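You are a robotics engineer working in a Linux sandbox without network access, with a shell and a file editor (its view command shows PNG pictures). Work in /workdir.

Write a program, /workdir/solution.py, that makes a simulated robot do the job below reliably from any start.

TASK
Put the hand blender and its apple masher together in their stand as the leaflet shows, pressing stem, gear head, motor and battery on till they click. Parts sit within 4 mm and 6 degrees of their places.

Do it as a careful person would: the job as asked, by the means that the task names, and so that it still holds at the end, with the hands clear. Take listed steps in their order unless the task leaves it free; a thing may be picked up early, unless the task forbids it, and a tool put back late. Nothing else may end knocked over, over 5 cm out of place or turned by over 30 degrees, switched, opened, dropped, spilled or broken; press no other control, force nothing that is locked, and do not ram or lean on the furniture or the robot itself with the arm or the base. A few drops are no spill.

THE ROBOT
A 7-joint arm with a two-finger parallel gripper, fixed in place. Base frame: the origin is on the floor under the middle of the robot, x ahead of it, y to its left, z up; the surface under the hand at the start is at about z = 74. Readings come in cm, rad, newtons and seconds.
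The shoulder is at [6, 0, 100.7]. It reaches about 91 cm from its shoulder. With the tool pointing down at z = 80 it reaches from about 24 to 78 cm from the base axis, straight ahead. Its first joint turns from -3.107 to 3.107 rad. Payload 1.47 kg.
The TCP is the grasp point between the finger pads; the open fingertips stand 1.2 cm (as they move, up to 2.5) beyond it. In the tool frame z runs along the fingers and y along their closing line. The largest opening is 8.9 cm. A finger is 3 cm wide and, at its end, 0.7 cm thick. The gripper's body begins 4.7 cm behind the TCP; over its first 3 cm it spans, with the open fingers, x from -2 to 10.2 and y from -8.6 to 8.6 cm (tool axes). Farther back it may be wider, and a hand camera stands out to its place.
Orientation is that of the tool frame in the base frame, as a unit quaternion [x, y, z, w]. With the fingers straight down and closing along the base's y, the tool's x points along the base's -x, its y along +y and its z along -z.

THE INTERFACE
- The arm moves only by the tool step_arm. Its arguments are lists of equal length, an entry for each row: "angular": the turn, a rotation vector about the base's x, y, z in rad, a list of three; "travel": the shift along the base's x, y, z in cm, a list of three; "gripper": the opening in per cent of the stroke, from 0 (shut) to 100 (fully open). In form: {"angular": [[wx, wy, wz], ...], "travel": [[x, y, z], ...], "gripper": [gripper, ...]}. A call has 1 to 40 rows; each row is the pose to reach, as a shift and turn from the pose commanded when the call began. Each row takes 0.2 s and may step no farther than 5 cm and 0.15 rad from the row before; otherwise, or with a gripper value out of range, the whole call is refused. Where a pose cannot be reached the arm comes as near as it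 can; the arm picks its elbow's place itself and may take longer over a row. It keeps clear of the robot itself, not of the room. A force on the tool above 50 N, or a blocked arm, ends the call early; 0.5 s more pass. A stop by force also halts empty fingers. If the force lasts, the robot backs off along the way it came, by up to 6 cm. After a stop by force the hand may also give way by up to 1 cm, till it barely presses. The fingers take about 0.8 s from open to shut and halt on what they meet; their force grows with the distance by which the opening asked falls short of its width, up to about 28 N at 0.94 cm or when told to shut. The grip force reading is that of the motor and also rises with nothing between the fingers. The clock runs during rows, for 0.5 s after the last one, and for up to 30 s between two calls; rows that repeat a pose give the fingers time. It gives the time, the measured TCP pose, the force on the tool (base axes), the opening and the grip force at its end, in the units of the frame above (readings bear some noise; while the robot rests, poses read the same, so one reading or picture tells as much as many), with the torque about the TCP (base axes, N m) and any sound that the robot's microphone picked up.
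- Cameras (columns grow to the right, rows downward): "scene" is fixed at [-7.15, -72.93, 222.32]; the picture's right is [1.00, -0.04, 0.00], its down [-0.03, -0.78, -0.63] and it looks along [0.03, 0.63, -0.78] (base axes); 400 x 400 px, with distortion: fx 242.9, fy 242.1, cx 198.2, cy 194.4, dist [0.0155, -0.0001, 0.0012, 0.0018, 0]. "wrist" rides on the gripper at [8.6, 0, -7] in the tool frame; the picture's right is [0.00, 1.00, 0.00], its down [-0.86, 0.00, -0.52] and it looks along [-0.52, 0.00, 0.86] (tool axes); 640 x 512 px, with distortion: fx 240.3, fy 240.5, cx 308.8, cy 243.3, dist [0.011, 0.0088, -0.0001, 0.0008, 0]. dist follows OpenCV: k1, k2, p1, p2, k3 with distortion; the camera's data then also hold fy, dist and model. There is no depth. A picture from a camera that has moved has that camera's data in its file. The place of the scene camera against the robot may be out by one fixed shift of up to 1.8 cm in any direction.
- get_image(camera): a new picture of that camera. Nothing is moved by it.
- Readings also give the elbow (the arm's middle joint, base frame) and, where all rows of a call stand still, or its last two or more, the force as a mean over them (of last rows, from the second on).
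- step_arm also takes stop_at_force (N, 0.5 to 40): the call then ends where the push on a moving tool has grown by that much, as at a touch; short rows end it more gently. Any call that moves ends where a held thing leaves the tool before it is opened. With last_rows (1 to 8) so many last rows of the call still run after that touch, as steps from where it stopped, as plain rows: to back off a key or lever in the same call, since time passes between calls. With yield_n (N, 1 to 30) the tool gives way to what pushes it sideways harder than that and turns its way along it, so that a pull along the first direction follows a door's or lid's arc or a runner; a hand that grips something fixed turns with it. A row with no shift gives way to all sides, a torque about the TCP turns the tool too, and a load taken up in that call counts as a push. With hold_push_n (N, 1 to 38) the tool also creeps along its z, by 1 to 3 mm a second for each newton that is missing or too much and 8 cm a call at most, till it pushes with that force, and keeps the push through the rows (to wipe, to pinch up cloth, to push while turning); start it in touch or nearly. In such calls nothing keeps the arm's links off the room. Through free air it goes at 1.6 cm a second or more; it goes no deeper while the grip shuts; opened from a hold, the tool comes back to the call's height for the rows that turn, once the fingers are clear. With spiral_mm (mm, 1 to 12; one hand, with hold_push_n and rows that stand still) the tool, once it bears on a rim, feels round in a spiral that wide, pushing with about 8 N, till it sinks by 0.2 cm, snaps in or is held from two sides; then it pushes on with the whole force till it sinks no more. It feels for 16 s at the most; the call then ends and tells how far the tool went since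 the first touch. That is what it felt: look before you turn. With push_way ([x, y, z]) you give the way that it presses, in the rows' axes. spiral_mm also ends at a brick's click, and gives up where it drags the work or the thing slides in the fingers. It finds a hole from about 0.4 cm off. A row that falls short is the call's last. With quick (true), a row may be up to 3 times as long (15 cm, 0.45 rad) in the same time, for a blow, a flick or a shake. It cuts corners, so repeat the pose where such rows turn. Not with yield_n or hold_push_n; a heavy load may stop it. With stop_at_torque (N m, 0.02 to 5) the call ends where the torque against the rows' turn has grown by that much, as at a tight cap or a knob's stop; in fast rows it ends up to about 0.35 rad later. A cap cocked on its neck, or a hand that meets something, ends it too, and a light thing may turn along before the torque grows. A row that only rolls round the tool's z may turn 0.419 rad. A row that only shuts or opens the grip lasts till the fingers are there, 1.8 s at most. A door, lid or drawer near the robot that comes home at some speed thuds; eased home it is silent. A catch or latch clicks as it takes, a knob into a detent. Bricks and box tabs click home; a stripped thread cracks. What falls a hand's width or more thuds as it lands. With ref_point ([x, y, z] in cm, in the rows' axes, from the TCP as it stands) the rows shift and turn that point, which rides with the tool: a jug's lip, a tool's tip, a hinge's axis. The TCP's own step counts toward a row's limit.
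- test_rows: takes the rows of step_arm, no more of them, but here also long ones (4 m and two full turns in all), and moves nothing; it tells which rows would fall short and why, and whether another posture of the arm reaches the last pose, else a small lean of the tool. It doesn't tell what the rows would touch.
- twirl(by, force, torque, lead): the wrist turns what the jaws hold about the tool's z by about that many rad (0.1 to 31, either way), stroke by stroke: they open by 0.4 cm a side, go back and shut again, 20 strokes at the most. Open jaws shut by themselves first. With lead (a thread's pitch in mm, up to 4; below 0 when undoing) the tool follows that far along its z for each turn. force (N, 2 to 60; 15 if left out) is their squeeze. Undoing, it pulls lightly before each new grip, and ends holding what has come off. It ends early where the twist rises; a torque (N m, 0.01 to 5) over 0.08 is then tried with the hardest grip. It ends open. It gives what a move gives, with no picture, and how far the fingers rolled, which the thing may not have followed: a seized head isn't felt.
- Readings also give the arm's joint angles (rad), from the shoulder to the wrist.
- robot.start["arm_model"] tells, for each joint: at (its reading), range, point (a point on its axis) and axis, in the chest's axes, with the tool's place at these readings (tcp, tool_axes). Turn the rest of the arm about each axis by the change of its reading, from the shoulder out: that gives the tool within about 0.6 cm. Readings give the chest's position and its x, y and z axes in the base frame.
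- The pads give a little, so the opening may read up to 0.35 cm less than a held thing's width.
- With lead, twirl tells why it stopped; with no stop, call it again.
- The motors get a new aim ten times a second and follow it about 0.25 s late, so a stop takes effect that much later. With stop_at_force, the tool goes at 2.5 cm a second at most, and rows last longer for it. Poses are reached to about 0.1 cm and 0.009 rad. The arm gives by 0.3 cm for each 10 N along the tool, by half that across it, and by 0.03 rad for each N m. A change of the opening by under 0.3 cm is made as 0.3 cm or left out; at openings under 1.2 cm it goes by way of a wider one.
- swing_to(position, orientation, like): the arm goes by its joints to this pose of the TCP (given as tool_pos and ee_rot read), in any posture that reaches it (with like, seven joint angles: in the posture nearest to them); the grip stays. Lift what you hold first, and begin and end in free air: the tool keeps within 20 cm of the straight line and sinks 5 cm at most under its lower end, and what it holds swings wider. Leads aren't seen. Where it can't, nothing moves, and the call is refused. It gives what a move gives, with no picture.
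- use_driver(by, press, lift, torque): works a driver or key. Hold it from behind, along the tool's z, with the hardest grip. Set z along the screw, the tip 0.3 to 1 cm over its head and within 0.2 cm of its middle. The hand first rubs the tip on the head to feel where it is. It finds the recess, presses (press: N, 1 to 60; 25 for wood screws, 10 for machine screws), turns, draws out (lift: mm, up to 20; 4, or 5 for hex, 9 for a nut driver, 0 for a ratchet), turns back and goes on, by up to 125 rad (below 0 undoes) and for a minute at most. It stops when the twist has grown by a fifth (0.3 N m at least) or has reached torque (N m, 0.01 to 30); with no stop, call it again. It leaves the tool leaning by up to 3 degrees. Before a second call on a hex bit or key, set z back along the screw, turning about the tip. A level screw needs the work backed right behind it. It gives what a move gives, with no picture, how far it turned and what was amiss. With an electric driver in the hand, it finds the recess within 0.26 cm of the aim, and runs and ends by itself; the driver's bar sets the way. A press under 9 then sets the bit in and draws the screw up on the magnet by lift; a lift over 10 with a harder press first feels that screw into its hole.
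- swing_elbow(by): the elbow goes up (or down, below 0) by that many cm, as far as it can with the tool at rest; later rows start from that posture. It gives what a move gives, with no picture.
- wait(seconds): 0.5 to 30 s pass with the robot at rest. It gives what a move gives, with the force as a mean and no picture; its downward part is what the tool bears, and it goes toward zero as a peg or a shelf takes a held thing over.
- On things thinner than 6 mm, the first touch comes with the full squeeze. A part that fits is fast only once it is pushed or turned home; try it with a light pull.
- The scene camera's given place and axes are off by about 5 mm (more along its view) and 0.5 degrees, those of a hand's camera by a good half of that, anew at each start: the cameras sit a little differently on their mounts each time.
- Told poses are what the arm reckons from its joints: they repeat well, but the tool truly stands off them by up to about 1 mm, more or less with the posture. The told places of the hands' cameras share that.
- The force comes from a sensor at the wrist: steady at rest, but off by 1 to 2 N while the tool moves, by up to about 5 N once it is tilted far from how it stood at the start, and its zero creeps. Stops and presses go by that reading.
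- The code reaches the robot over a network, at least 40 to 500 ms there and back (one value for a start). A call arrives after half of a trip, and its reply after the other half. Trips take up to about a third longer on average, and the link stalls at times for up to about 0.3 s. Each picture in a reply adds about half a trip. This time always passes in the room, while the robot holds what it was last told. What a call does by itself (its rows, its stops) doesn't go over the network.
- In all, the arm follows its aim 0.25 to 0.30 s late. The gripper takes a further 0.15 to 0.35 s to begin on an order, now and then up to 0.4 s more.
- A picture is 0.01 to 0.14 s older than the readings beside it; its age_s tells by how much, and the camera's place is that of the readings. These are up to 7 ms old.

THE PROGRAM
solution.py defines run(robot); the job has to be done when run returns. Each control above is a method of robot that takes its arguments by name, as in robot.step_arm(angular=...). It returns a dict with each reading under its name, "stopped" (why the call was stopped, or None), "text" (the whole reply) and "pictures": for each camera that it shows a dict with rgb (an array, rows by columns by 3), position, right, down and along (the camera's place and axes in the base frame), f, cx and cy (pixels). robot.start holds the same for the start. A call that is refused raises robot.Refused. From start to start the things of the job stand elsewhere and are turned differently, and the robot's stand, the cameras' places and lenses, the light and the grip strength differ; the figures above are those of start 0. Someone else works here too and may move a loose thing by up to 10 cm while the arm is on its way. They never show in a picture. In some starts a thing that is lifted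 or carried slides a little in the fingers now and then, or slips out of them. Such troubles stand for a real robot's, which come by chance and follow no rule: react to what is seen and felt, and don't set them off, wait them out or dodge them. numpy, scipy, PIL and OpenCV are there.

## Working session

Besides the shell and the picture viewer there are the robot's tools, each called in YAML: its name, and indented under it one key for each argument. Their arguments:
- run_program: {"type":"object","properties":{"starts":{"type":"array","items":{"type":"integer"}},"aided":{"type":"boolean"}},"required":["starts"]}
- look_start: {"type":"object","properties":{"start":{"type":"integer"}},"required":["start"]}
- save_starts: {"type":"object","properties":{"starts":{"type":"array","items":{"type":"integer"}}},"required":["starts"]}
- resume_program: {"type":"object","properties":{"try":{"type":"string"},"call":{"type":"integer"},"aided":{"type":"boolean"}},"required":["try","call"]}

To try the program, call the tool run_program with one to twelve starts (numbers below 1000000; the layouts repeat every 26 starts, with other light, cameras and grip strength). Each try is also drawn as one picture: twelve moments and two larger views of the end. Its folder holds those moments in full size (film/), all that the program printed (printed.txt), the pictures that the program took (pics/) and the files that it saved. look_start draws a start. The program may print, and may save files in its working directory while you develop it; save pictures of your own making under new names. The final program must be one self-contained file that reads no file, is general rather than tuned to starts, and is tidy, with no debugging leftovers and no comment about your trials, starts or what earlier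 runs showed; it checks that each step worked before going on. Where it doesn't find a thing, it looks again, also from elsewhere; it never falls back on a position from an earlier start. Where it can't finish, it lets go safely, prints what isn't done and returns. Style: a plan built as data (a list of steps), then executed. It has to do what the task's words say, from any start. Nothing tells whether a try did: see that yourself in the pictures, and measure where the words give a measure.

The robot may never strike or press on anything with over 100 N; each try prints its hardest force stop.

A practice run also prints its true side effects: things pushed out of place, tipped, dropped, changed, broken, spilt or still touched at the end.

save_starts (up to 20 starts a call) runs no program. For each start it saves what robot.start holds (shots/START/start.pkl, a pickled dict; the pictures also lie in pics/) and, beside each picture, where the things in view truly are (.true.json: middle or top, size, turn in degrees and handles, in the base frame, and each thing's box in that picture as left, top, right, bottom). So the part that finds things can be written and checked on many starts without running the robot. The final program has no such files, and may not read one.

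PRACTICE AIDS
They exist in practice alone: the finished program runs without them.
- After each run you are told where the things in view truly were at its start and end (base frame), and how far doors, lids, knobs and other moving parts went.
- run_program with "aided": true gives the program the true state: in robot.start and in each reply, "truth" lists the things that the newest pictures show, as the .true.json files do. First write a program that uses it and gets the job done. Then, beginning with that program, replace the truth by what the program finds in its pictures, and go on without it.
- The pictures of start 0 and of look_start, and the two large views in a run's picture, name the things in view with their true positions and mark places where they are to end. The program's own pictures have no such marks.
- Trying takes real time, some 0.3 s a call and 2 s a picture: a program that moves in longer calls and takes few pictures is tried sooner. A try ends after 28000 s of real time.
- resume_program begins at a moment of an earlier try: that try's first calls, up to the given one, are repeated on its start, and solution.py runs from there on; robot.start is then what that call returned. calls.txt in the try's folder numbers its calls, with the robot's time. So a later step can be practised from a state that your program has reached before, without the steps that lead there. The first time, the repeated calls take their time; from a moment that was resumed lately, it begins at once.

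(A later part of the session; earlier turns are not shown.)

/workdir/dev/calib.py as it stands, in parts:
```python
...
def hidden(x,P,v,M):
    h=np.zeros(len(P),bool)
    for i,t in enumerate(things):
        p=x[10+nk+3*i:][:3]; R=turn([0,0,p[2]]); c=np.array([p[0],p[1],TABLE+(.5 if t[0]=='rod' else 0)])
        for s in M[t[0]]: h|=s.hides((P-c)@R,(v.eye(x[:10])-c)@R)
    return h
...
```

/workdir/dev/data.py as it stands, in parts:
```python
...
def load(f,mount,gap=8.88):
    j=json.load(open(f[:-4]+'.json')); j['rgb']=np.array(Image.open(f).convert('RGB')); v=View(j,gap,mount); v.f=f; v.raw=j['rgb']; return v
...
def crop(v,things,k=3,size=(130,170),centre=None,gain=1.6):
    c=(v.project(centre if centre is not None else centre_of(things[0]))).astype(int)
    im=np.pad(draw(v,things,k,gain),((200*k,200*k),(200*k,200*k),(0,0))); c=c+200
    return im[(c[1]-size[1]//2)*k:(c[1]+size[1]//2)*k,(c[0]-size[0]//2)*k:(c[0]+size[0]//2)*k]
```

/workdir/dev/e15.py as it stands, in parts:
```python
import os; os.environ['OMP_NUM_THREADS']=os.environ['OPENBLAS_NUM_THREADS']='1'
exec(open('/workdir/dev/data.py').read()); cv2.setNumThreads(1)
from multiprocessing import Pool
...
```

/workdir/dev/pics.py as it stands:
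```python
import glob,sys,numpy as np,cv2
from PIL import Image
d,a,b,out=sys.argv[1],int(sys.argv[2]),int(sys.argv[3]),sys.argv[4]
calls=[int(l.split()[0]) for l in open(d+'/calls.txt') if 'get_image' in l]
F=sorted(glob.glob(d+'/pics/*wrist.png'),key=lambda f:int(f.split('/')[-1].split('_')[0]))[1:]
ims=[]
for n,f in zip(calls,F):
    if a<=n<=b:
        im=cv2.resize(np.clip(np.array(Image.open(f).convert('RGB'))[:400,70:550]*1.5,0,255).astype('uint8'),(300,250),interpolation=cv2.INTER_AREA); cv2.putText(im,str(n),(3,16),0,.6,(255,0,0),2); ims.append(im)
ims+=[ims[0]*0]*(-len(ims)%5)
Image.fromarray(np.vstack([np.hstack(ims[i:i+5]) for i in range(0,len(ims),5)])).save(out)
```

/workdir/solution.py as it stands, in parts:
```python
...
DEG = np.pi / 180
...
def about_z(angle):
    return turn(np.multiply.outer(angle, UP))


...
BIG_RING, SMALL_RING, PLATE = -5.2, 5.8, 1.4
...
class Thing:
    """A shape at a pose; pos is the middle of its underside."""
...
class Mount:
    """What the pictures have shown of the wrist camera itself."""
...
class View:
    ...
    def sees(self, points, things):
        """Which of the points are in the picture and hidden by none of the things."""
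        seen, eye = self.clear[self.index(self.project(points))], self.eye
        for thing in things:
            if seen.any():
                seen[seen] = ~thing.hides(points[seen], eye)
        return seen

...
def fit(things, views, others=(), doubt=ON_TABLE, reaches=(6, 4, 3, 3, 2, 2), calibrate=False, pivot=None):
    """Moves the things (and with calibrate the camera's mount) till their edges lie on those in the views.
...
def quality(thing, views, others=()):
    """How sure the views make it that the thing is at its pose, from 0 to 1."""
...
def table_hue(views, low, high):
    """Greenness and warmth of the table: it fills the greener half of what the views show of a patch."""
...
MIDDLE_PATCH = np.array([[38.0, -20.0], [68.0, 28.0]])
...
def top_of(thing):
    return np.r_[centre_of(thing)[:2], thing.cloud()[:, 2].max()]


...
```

run_program:
  starts: [154,155,158,161,163,165,166,169,171,174,176,179]

```text
start 154: the program ran to its end; ended at 371 s after 160 calls; force stops 0; side effects: none; picture: runs/036_start154/film.png
truly, at the start (base frame, cm): blender stand middle [59.8, 1.1, 75.9], turned -101.0 degrees; mashing cage middle [58.9, -19.7, 75.8], turned 85.0 degrees; mashing paddle middle [47.9, 19.5, 75.7], turned -116.0 degrees; drive rod middle [46.9, -2.1, 78.7], turned 66.0 degrees; blending foot middle [64.6, 18.6, 81.0], turned 35.0 degrees; drive rod middle [44.5, -7.6, 78.7], turned 66.0 degrees; masher stem middle [71.6, -19.7, 79.6], turned 36.0 degrees; gear head middle [77.0, 14.4, 76.6], turned 69.0 degrees; motor unit middle [61.0, 29.0, 80.0], turned -25.0 degrees; battery pack middle [48.8, -18.1, 76.3], turned -113.0 degrees; rod holder middle [45.7, -4.9, 75.6], turned -114.0 degrees
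truly, at the end (base frame, cm): blender stand middle [59.8, 1.1, 75.9], turned -101.0 degrees; mashing cage middle [61.0, 6.2, 77.2], turned 77.0 degrees; blending foot middle [58.8, -4.5, 82.4], turned -50.0 degrees; masher stem middle [61.0, 6.2, 84.1], turned 35.0 degrees; gear head middle [61.0, 6.2, 90.7], turned 76.0 degrees; motor unit middle [58.8, -4.5, 93.9], turned -103.0 degrees; battery pack middle [58.8, -4.5, 101.1], turned -116.0 degrees; rod holder middle [45.7, -4.9, 75.6], turned -114.0 degrees
The blender and the masher are assembled.

start 155: the program ran to its end; ended at 380 s after 163 calls; force stops 0; side effects: none; picture: runs/036_start155/film.png
truly, at the start (base frame, cm): blender stand middle [51.2, 15.3, 75.9], turned 5.0 degrees; mashing cage middle [48.1, -12.2, 75.8], turned 162.0 degrees; mashing paddle middle [45.6, 30.2, 75.7], turned 159.0 degrees; drive rod middle [44.8, 4.7, 78.7], turned 99.0 degrees; blending foot middle [76.0, 34.9, 81.0], turned 24.0 degrees; drive rod middle [45.7, -1.2, 78.7], turned 99.0 degrees; masher stem middle [60.2, -3.9, 79.6], turned 118.0 degrees; gear head middle [58.9, 29.0, 76.6], turned -52.0 degrees; motor unit middle [67.7, 10.6, 80.0], turned -138.0 degrees; battery pack middle [51.2, -23.1, 76.3], turned 80.0 degrees; rod holder middle [45.2, 1.7, 75.6], turned -81.0 degrees; screw band middle [41.8, 43.9, 75.0], turned 90.0 degrees; screw band middle [50.5, 43.3, 75.0], turned 90.0 degrees; screw band middle [59.2, 43.9, 75.0], turned 90.0 degrees
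truly, at the end (base frame, cm): blender stand middle [51.2, 15.3, 75.9], turned 5.0 degrees; mashing cage middle [46.1, 14.9, 77.2], turned -126.0 degrees; blending foot middle [57.0, 15.9, 82.4], turned 141.0 degrees; masher stem middle [46.1, 14.9, 84.1], turned 113.0 degrees; gear head middle [46.1, 14.9, 90.7], turned -56.0 degrees; motor unit middle [57.0, 15.9, 93.9], turned 6.0 degrees; battery pack middle [57.0, 15.9, 101.1], turned 81.0 degrees; rod holder middle [45.2, 1.7, 75.6], turned -81.0 degrees
The blender and the masher are assembled.

start 158: the program ran to its end; ended at 488 s after 203 calls; force stops 0; side effects: none; picture: runs/036_start158/film.png
truly, at the start (base frame, cm): blender stand middle [53.9, -6.2, 75.9], turned -78.0 degrees; mashing cage middle [48.1, -26.8, 75.8], turned 38.0 degrees; mashing paddle middle [48.0, 21.7, 75.7], turned 109.0 degrees; drive rod middle [39.0, -11.1, 78.7], turned 89.0 degrees; blending foot middle [66.2, 4.2, 81.0], turned 176.0 degrees; drive rod middle [38.8, -17.1, 78.7], turned 89.0 degrees; masher stem middle [62.5, -32.0, 79.6], turned -21.0 degrees; gear head middle [34.4, 5.0, 76.6], turned -117.0 degrees; motor unit middle [50.7, 12.3, 80.0], turned -89.0 degrees; battery pack middle [37.1, -26.0, 76.3], turned -33.0 degrees; rod holder middle [38.9, -14.1, 75.6], turned -91.0 degrees
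truly, at the end (base frame, cm): blender stand middle [53.9, -6.2, 75.9], turned -78.0 degrees; mashing cage middle [53.0, -1.0, 77.2], turned 59.0 degrees; blending foot middle [55.2, -11.9, 82.4], turned 150.0 degrees; masher stem middle [53.0, -1.0, 84.1], turned -33.0 degrees; gear head middle [53.0, -1.0, 90.7], turned -106.0 degrees; motor unit middle [55.2, -11.9, 93.9], turned -76.0 degrees; battery pack middle [55.2, -11.9, 101.1], turned -41.0 degrees; rod holder middle [38.9, -14.1, 75.6], turned -92.0 degrees
stem: it has moved
stem: it has moved
stem: it slipped out of the fingers
gear head: it slipped out of the fingers
The blender and the masher are assembled.

start 161: the program ran to its end; ended at 357 s after 159 calls; force stops 0; side effects: none; picture: runs/036_start161/film.png
truly, at the start (base frame, cm): blender stand middle [50.7, -7.6, 75.9], turned 92.0 degrees; mashing cage middle [48.7, -26.3, 75.8], turned 137.0 degrees; mashing paddle middle [47.2, 28.1, 75.7], turned 16.0 degrees; drive rod middle [38.1, 2.5, 78.7], turned 89.0 degrees; blending foot middle [64.4, 6.2, 81.0], turned 56.0 degrees; drive rod middle [38.0, -3.5, 78.7], turned 89.0 degrees; masher stem middle [64.0, -11.7, 79.6], turned 7.0 degrees; gear head middle [60.0, 27.5, 76.6], turned -81.0 degrees; motor unit middle [52.6, 19.3, 80.0], turned -107.0 degrees; battery pack middle [34.5, -15.4, 76.3], turned -10.0 degrees; rod holder middle [38.0, -0.5, 75.6], turned -91.0 degrees; leaflet middle [80.7, 5.9, 87.3], turned -88.0 degrees
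truly, at the end (base frame, cm): blender stand middle [50.7, -7.6, 75.9], turned 92.0 degrees; mashing cage middle [51.0, -12.8, 77.2], turned 114.0 degrees; blending foot middle [50.5, -1.8, 82.4], turned 54.0 degrees; masher stem middle [51.0, -12.8, 84.1], turned 7.0 degrees; gear head middle [51.0, -12.8, 90.7], turned -89.0 degrees; motor unit middle [50.5, -1.8, 93.9], turned 94.0 degrees; battery pack middle [50.5, -1.8, 101.1], turned -5.0 degrees; rod holder middle [38.0, -0.5, 75.6], turned -91.0 degrees
The blender and the masher are assembled.

start 163: the program ran to its end; ended at 381 s after 163 calls; force stops 0; side effects: none; picture: runs/036_start163/film.png
truly, at the start (base frame, cm): blender stand middle [64.2, 8.1, 75.9], turned 158.0 degrees; mashing cage middle [48.2, -10.0, 75.8], turned -163.0 degrees; mashing paddle middle [48.5, 29.9, 75.7], turned -69.0 degrees; drive rod middle [44.3, 10.7, 78.7], turned 81.0 degrees; blending foot middle [43.6, 40.4, 81.0], turned 85.0 degrees; drive rod middle [43.4, 4.8, 78.7], turned 81.0 degrees; masher stem middle [72.9, -9.4, 79.6], turned 52.0 degrees; gear head middle [43.8, 18.7, 76.6], turned -81.0 degrees; motor unit middle [71.0, 24.5, 80.0], turned -52.0 degrees; battery pack middle [62.1, -15.1, 76.3], turned 58.0 degrees; rod holder middle [43.8, 7.7, 75.6], turned -99.0 degrees; screw band middle [46.8, 48.9, 75.0], turned 90.0 degrees; screw band middle [55.5, 48.3, 75.0], turned 90.0 degrees; screw band middle [64.2, 48.9, 75.0], turned 90.0 degrees; glass lid middle [49.1, 58.3, 75.4], turned 90.0 degrees
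truly, at the end (base frame, cm): blender stand middle [64.2, 8.1, 75.9], turned 158.0 degrees; mashing cage middle [69.2, 6.1, 77.2], turned -164.0 degrees; blending foot middle [59.0, 10.4, 82.4], turned 135.0 degrees; masher stem middle [69.2, 6.1, 84.1], turned 51.0 degrees; gear head middle [69.1, 6.1, 90.7], turned -82.0 degrees; motor unit middle [59.0, 10.4, 93.9], turned 159.0 degrees; battery pack middle [59.0, 10.4, 101.1], turned 66.0 degrees; rod holder middle [43.8, 7.7, 75.6], turned -99.0 degrees
The blender and the masher are assembled.

start 165: the program ran to its end; ended at 398 s after 169 calls; force stops 0; side effects: none; picture: runs/036_start165/film.png
truly, at the start (base frame, cm): blender stand middle [54.7, -6.7, 75.9], turned 172.0 degrees; mashing cage middle [48.1, -22.5, 75.8], turned 98.0 degrees; mashing paddle middle [46.1, 7.1, 75.7], turned -97.0 degrees; drive rod middle [36.2, -7.5, 78.7], turned 77.0 degrees; blending foot middle [60.3, 6.4, 81.0], turned 47.0 degrees; masher stem middle [75.7, -32.7, 79.6], turned -12.0 degrees; gear head middle [35.2, 18.3, 76.6], turned -1.0 degrees; motor unit middle [51.9, 18.1, 80.0], turned 20.0 degrees; battery pack middle [59.5, -28.4, 76.3], turned 91.0 degrees; screw band middle [45.5, 33.3, 75.0], turned 90.0 degrees; screw band middle [36.8, 33.9, 75.0], turned 90.0 degrees; screw band middle [54.2, 33.9, 75.0], turned 90.0 degrees; glass lid middle [46.9, 43.3, 75.4], turned 90.0 degrees; glass lid middle [39.1, 43.3, 75.4], turned 90.0 degrees; glass lid middle [54.7, 43.3, 75.4], turned 90.0 degrees; lid board middle [50.8, 43.3, 74.4], turned 90.0 degrees
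truly, at the end (base frame, cm): blender stand middle [54.8, -6.7, 75.9], turned 172.0 degrees; mashing cage middle [60.0, -7.4, 77.2], turned 113.0 degrees; blending foot middle [49.1, -5.9, 82.4], turned -74.0 degrees; masher stem middle [60.0, -7.4, 84.1], turned -61.0 degrees; gear head middle [60.0, -7.4, 90.7], turned -5.0 degrees; motor unit middle [49.1, -5.9, 93.9], turned 171.0 degrees; battery pack middle [49.1, -5.9, 101.1], turned 84.0 degrees; rod holder middle [35.5, -10.4, 75.6], turned -103.0 degrees
cage: it has moved
cage: it has moved
The blender and the masher are assembled.

start 166: the program ran to its end; ended at 360 s after 161 calls; force stops 0; side effects: none; picture: runs/036_start166/film.png
truly, at the start (base frame, cm): blender stand middle [48.3, 4.4, 75.9], turned -16.0 degrees; mashing cage middle [57.2, -23.5, 75.8], turned 149.0 degrees; mashing paddle middle [44.6, 19.3, 75.7], turned -167.0 degrees; drive rod middle [42.2, -18.1, 78.7], turned 75.0 degrees; blending foot middle [58.8, -10.9, 81.0], turned 170.0 degrees; drive rod middle [40.6, -23.9, 78.7], turned 75.0 degrees; masher stem middle [65.1, -36.5, 79.6], turned 149.0 degrees; gear head middle [65.7, 3.3, 76.6], turned -15.0 degrees; motor unit middle [69.7, -5.8, 80.0], turned 134.0 degrees; battery pack middle [67.2, -18.0, 76.3], turned 89.0 degrees; screw band middle [41.8, 28.9, 75.0], turned 90.0 degrees; screw band middle [50.5, 28.3, 75.0], turned 90.0 degrees; glass lid middle [44.1, 38.3, 75.4], turned 90.0 degrees; screw band middle [59.2, 28.9, 75.0], turned 90.0 degrees; glass lid middle [51.9, 38.3, 75.4], turned 90.0 degrees
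truly, at the end (base frame, cm): blender stand middle [48.3, 4.4, 75.9], turned -16.0 degrees; mashing cage middle [43.5, 5.8, 77.2], turned 143.0 degrees; blending foot middle [53.8, 2.8, 82.4], turned 163.0 degrees; masher stem middle [43.5, 5.8, 84.1], turned 156.0 degrees; gear head middle [43.5, 5.8, 90.7], turned -19.0 degrees; motor unit middle [53.8, 2.8, 93.9], turned -16.0 degrees; battery pack middle [53.8, 2.8, 101.1], turned 84.0 degrees
The blender and the masher are assembled.

start 169: the program ran to its end; ended at 418 s after 171 calls; force stops 0; side effects: none; picture: runs/036_start169/film.png
truly, at the start (base frame, cm): blender stand middle [54.1, -2.4, 75.9], turned 175.0 degrees; mashing cage middle [36.9, -19.6, 75.8], turned -91.0 degrees; mashing paddle middle [37.4, 13.2, 75.7], turned -72.0 degrees; drive rod middle [33.9, -3.6, 78.7], turned 87.0 degrees; blending foot middle [61.4, 9.7, 81.0], turned 72.0 degrees; drive rod middle [33.5, -9.6, 78.7], turned 87.0 degrees; masher stem middle [59.4, -29.3, 79.6], turned -22.0 degrees; gear head middle [51.4, 24.1, 76.6], turned 12.0 degrees; motor unit middle [64.1, 24.7, 80.0], turned -115.0 degrees; battery pack middle [48.3, -31.4, 76.3], turned -69.0 degrees; rod holder middle [33.7, -6.6, 75.6], turned -93.0 degrees
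truly, at the end (base frame, cm): blender stand middle [54.1, -2.4, 75.9], turned 175.0 degrees; mashing cage middle [59.5, -2.8, 77.2], turned -97.0 degrees; blending foot middle [48.2, -2.0, 82.4], turned -14.0 degrees; masher stem middle [59.5, -2.8, 84.1], turned -34.0 degrees; gear head middle [59.4, -2.8, 90.7], turned 5.0 degrees; motor unit middle [48.2, -2.0, 93.9], turned 172.0 degrees; battery pack middle [48.2, -2.0, 101.1], turned -69.0 degrees; rod holder middle [33.7, -6.6, 75.6], turned -93.0 degrees
The blender and the masher are assembled.

start 171: the program ran to its end; ended at 364 s after 169 calls; force stops 0; side effects: none; picture: runs/036_start171/film.png
truly, at the start (base frame, cm): blender stand middle [56.1, -0.9, 75.9], turned -153.0 degrees; mashing cage middle [50.6, -23.3, 75.8], turned 163.0 degrees; mashing paddle middle [48.1, 22.4, 75.7], turned 22.0 degrees; drive rod middle [38.2, 1.6, 78.7], turned 69.0 degrees; blending foot middle [61.8, 27.9, 81.0], turned -157.0 degrees; drive rod middle [36.1, -4.0, 78.7], turned 69.0 degrees; masher stem middle [63.1, -24.1, 79.6], turned 158.0 degrees; gear head middle [58.1, 18.5, 76.6], turned 120.0 degrees; motor unit middle [38.0, 16.7, 80.0], turned -168.0 degrees; battery pack middle [41.0, -23.5, 76.3], turned -173.0 degrees; rod holder middle [37.2, -1.2, 75.6], turned -111.0 degrees
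truly, at the end (base frame, cm): blender stand middle [56.1, -0.9, 75.9], turned -153.0 degrees; mashing cage middle [60.9, 1.5, 77.2], turned -168.0 degrees; blending foot middle [51.1, -3.6, 82.4], turned -175.0 degrees; masher stem middle [60.9, 1.5, 84.1], turned 159.0 degrees; gear head middle [60.9, 1.5, 90.7], turned 129.0 degrees; motor unit middle [51.1, -3.6, 93.9], turned -154.0 degrees; battery pack middle [51.1, -3.6, 101.1], turned -171.0 degrees; rod holder middle [37.2, -1.2, 75.6], turned -111.0 degrees
The blender and the masher are assembled.

start 174: the program ran to its end; ended at 457 s after 173 calls; force stops 0; side effects: none; picture: runs/036_start174/film.png
truly, at the start (base frame, cm): blender stand middle [73.6, 20.7, 75.9], turned 113.0 degrees; mashing cage middle [62.9, -6.6, 75.8], turned 110.0 degrees; mashing paddle middle [58.7, 16.8, 75.7], turned -67.0 degrees; drive rod middle [52.2, 8.7, 78.7], turned 89.0 degrees; blending foot middle [51.4, 36.0, 81.0], turned -131.0 degrees; drive rod middle [52.0, 2.7, 78.7], turned 89.0 degrees; masher stem middle [77.6, -7.2, 79.6], turned -169.0 degrees; gear head middle [63.0, 40.1, 76.6], turned 90.0 degrees; motor unit middle [52.2, 27.3, 80.0], turned -86.0 degrees; battery pack middle [51.1, -15.7, 76.3], turned -15.0 degrees; rod holder middle [52.1, 5.7, 75.6], turned -91.0 degrees
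truly, at the end (base frame, cm): blender stand middle [73.6, 20.7, 75.9], turned 113.0 degrees; mashing cage middle [75.7, 15.8, 77.2], turned -3.0 degrees; blending foot middle [71.4, 25.9, 82.4], turned -107.0 degrees; masher stem middle [75.7, 15.8, 84.1], turned -169.0 degrees; gear head middle [75.7, 15.8, 90.7], turned 38.0 degrees; motor unit middle [71.4, 25.9, 93.9], turned 114.0 degrees; battery pack middle [71.4, 25.9, 101.1], turned -52.0 degrees; rod holder middle [52.1, 5.7, 75.6], turned -91.0 degrees
The blender and the masher are assembled.

start 176: the program ran to its end; ended at 394 s after 169 calls; force stops 0; side effects: none; picture: runs/036_start176/film.png
truly, at the start (base frame, cm): blender stand middle [65.2, -0.4, 75.9], turned -90.0 degrees; mashing cage middle [49.7, -8.2, 75.8], turned 84.0 degrees; mashing paddle middle [42.5, 3.5, 75.7], turned 132.0 degrees; drive rod middle [53.1, 7.2, 78.7], turned 91.0 degrees; blending foot middle [71.7, 28.2, 81.0], turned -172.0 degrees; drive rod middle [53.2, 1.2, 78.7], turned 91.0 degrees; masher stem middle [70.9, -23.1, 79.6], turned 179.0 degrees; gear head middle [68.5, 19.5, 76.6], turned -13.0 degrees; motor unit middle [51.5, 21.9, 80.0], turned -158.0 degrees; battery pack middle [40.4, -15.9, 76.3], turned 56.0 degrees; rod holder middle [53.2, 4.2, 75.6], turned -89.0 degrees
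truly, at the end (base frame, cm): blender stand middle [65.2, -0.4, 75.9], turned -90.0 degrees; mashing cage middle [65.4, 4.8, 77.2], turned 87.0 degrees; blending foot middle [65.1, -6.3, 82.4], turned 140.0 degrees; masher stem middle [65.4, 4.8, 84.1], turned -172.0 degrees; gear head middle [65.4, 4.8, 90.7], turned -16.0 degrees; motor unit middle [65.1, -6.3, 93.9], turned -88.0 degrees; battery pack middle [65.1, -6.3, 101.1], turned 59.0 degrees; rod holder middle [53.2, 4.2, 75.6], turned -89.0 degrees
The blender and the masher are assembled.

start 179: the program ran to its end; ended at 407 s after 168 calls; force stops 0; side effects: none; picture: runs/036_start179/film.png
truly, at the start (base frame, cm): blender stand middle [63.7, -13.1, 75.9], turned -94.0 degrees; mashing cage middle [51.1, -36.0, 75.8], turned -72.0 degrees; mashing paddle middle [75.8, -10.7, 75.7], turned 6.0 degrees; drive rod middle [48.9, -12.1, 78.7], turned 71.0 degrees; blending foot middle [68.5, 11.7, 81.0], turned 28.0 degrees; drive rod middle [47.0, -17.8, 78.7], turned 71.0 degrees; masher stem middle [80.0, -36.2, 79.6], turned -132.0 degrees; gear head middle [50.6, -2.0, 76.6], turned 154.0 degrees; motor unit middle [58.9, 5.7, 80.0], turned 163.0 degrees; battery pack middle [49.0, -26.3, 76.3], turned -107.0 degrees; rod holder middle [48.0, -14.9, 75.6], turned -109.0 degrees
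truly, at the end (base frame, cm): blender stand middle [63.7, -13.1, 75.9], turned -94.0 degrees; mashing cage middle [64.2, -7.9, 77.2], turned -68.0 degrees; blending foot middle [63.3, -18.9, 82.4], turned 35.0 degrees; masher stem middle [64.2, -7.9, 84.1], turned -172.0 degrees; gear head middle [64.2, -7.9, 90.7], turned 154.0 degrees; motor unit middle [63.3, -18.9, 93.9], turned -97.0 degrees; battery pack middle [63.3, -18.9, 101.1], turned -110.0 degrees; rod holder middle [47.9, -14.9, 75.6], turned -109.0 degrees
The blender and the masher are assembled.
```

```bash
cd /workdir && cat > /tmp/v.py <<'EOF'
exec(open('/workdir/dev/data.py').read())
E={154:(59.8,1.1,-101,61.0,6.2,58.8,-4.5),155:(51.2,15.3,5,46.1,14.9,57.0,15.9),158:(53.9,-6.2,-78,53.0,-1.0,55.2,-11.9),161:(50.7,-7.6,92,51.0,-12.8,50.5,-1.8),
163:(64.2,8.1,158,69.2,6.1,59.0,10.4),165:(54.8,-6.7,172,60.0,-7.4,49.1,-5.9),166:(48.3,4.4,-16,43.5,5.8,53.8,2.8),169:(54.1,-2.4,175,59.5,-2.8,48.2,-2.0),
171:(56.1,-.9,-153,60.9,1.5,51.1,-3.6),174:(73.6,20.7,113,75.7,15.8,71.4,25.9),176:(65.2,-.4,-90,65.4,4.8,65.1,-6.3),179:(63.7,-13.1,-94,64.2,-7.9,63.3,-18.9)}
cols=[]; off=[]
for s,(x,y,a,cx,cy,fx,fy) in E.items():
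    u=about_z(a*DEG)[:2,0]; p=np.array([x,y]); off.append([np.linalg.norm(p+BIG_RING*u-[cx,cy]),np.linalg.norm(p+SMALL_RING*u-[fx,fy])])
    F=sorted(glob.glob(f'runs/036_start{s}/pics/*wrist.png'),key=lambda f:int(f.split('/')[-1].split('_')[0]))[1:]
    m=Mount(); V=[load(f,m) for f in F]; m.table_hue=table_hue(V[:6],*MIDDLE_PATCH); col=[]
    for t in (Thing('paddle',np.array([cx,cy,75.8]),about_z(a*DEG)),Thing('rod',np.array([cx,cy,82.55])),Thing('rod',np.array([fx,fy,82.35]))):
        others=[] if t.kind=='paddle' else [Thing('stem',np.array([cx,cy,78.4])),Thing('foot',np.array([fx,fy,75.4]))]
        def q(v):
            w=replace(t); fit([w],[v],others); return quality(w,[v],others)
        v=max([v for v in V[9:] if np.linalg.norm(v.eye-top_of(t))<24 and v.sees(top_of(t)[None],[]).all()],key=q)
        col.append(cv2.resize(crop(v,[],1,(130,130),top_of(t),1.4),(120,120)))
    col=np.vstack(col); cv2.putText(col,str(s),(2,14),0,.5,(255,0,0),2); cols.append(col)
Image.fromarray(np.hstack(cols)).save('/tmp/hidden.png'); print('worst offsets, mm',10*np.max(off,0))
EOF
python3 /tmp/v.py; cmp solution.py runs/036_start179/solution.py && echo "solution.py is the tested file"; python3 dev/pics.py runs/036_start158 49 130 /tmp/p158.png; python3 -c "
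from PIL import Image; i=Image.open('/tmp/p158.png'); i.resize((i.width*2//3,i.height*2//3)).save('/tmp/p158.png')"
```

```text
worst offsets, mm [2.261 2.186]
solution.py is the tested file
```

View /tmp/hidden.png

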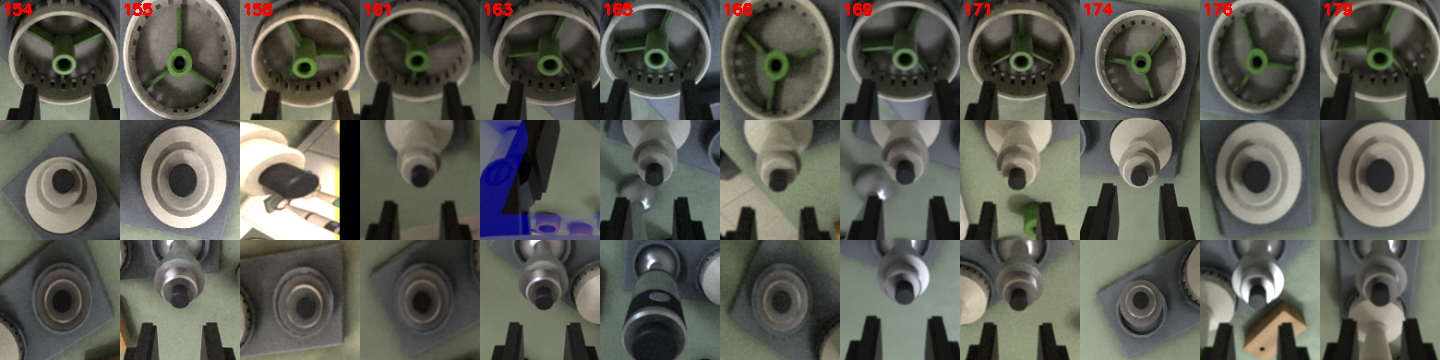

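View /tmp/p158.png

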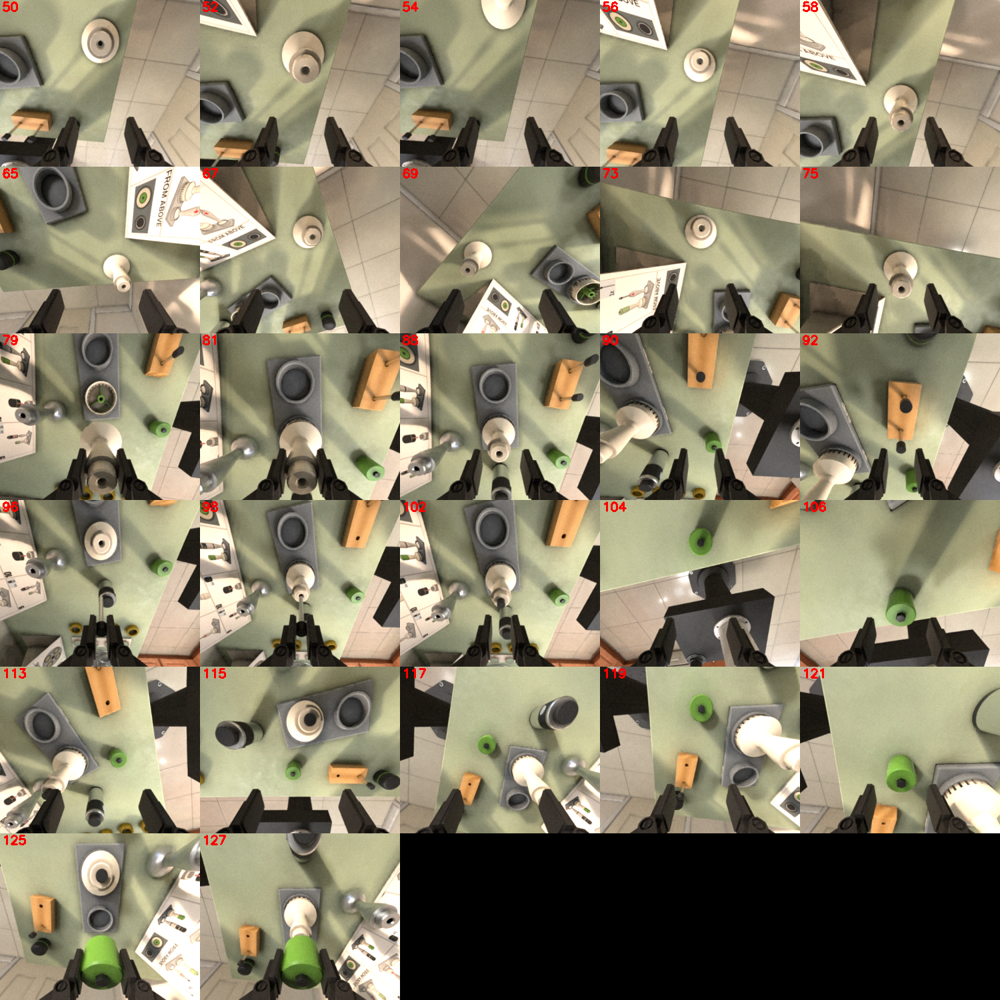

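```bash
cd /workdir && python3 dev/pics.py runs/036_start163 69 88 /tmp/a.png && python3 dev/pics.py runs/036_start165 120 132 /tmp/b.png && python3 dev/pics.py runs/036_start165 21 31 /tmp/c.png && python3 -c "
from PIL import Image; import numpy as np
Image.fromarray(np.vstack([np.array(Image.open(f'/tmp/{n}.png'))[:250] for n in 'abc'])).save('/tmp/hidden2.png')"; grep -n "#" solution.py | grep -iE "start [0-9]|trial|run [0-9]|debug|todo" ; python3 -c "import ast;ast.parse(open('/workdir/solution.py').read());print('parses')"; md5sum solution.py
```

```text
parses
a2a121cbb468f68449ced53950aa5553  solution.py
```

View /tmp/hidden2.png

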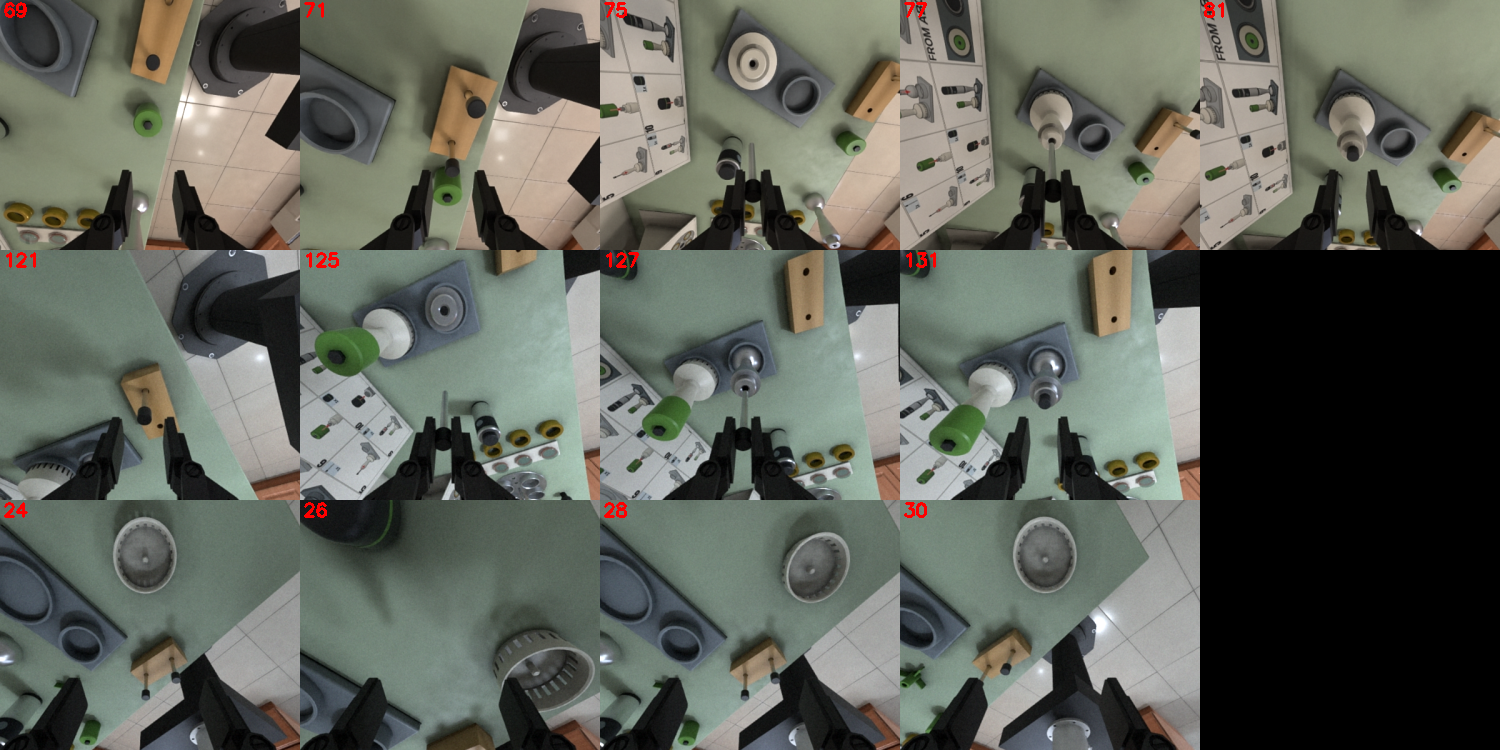

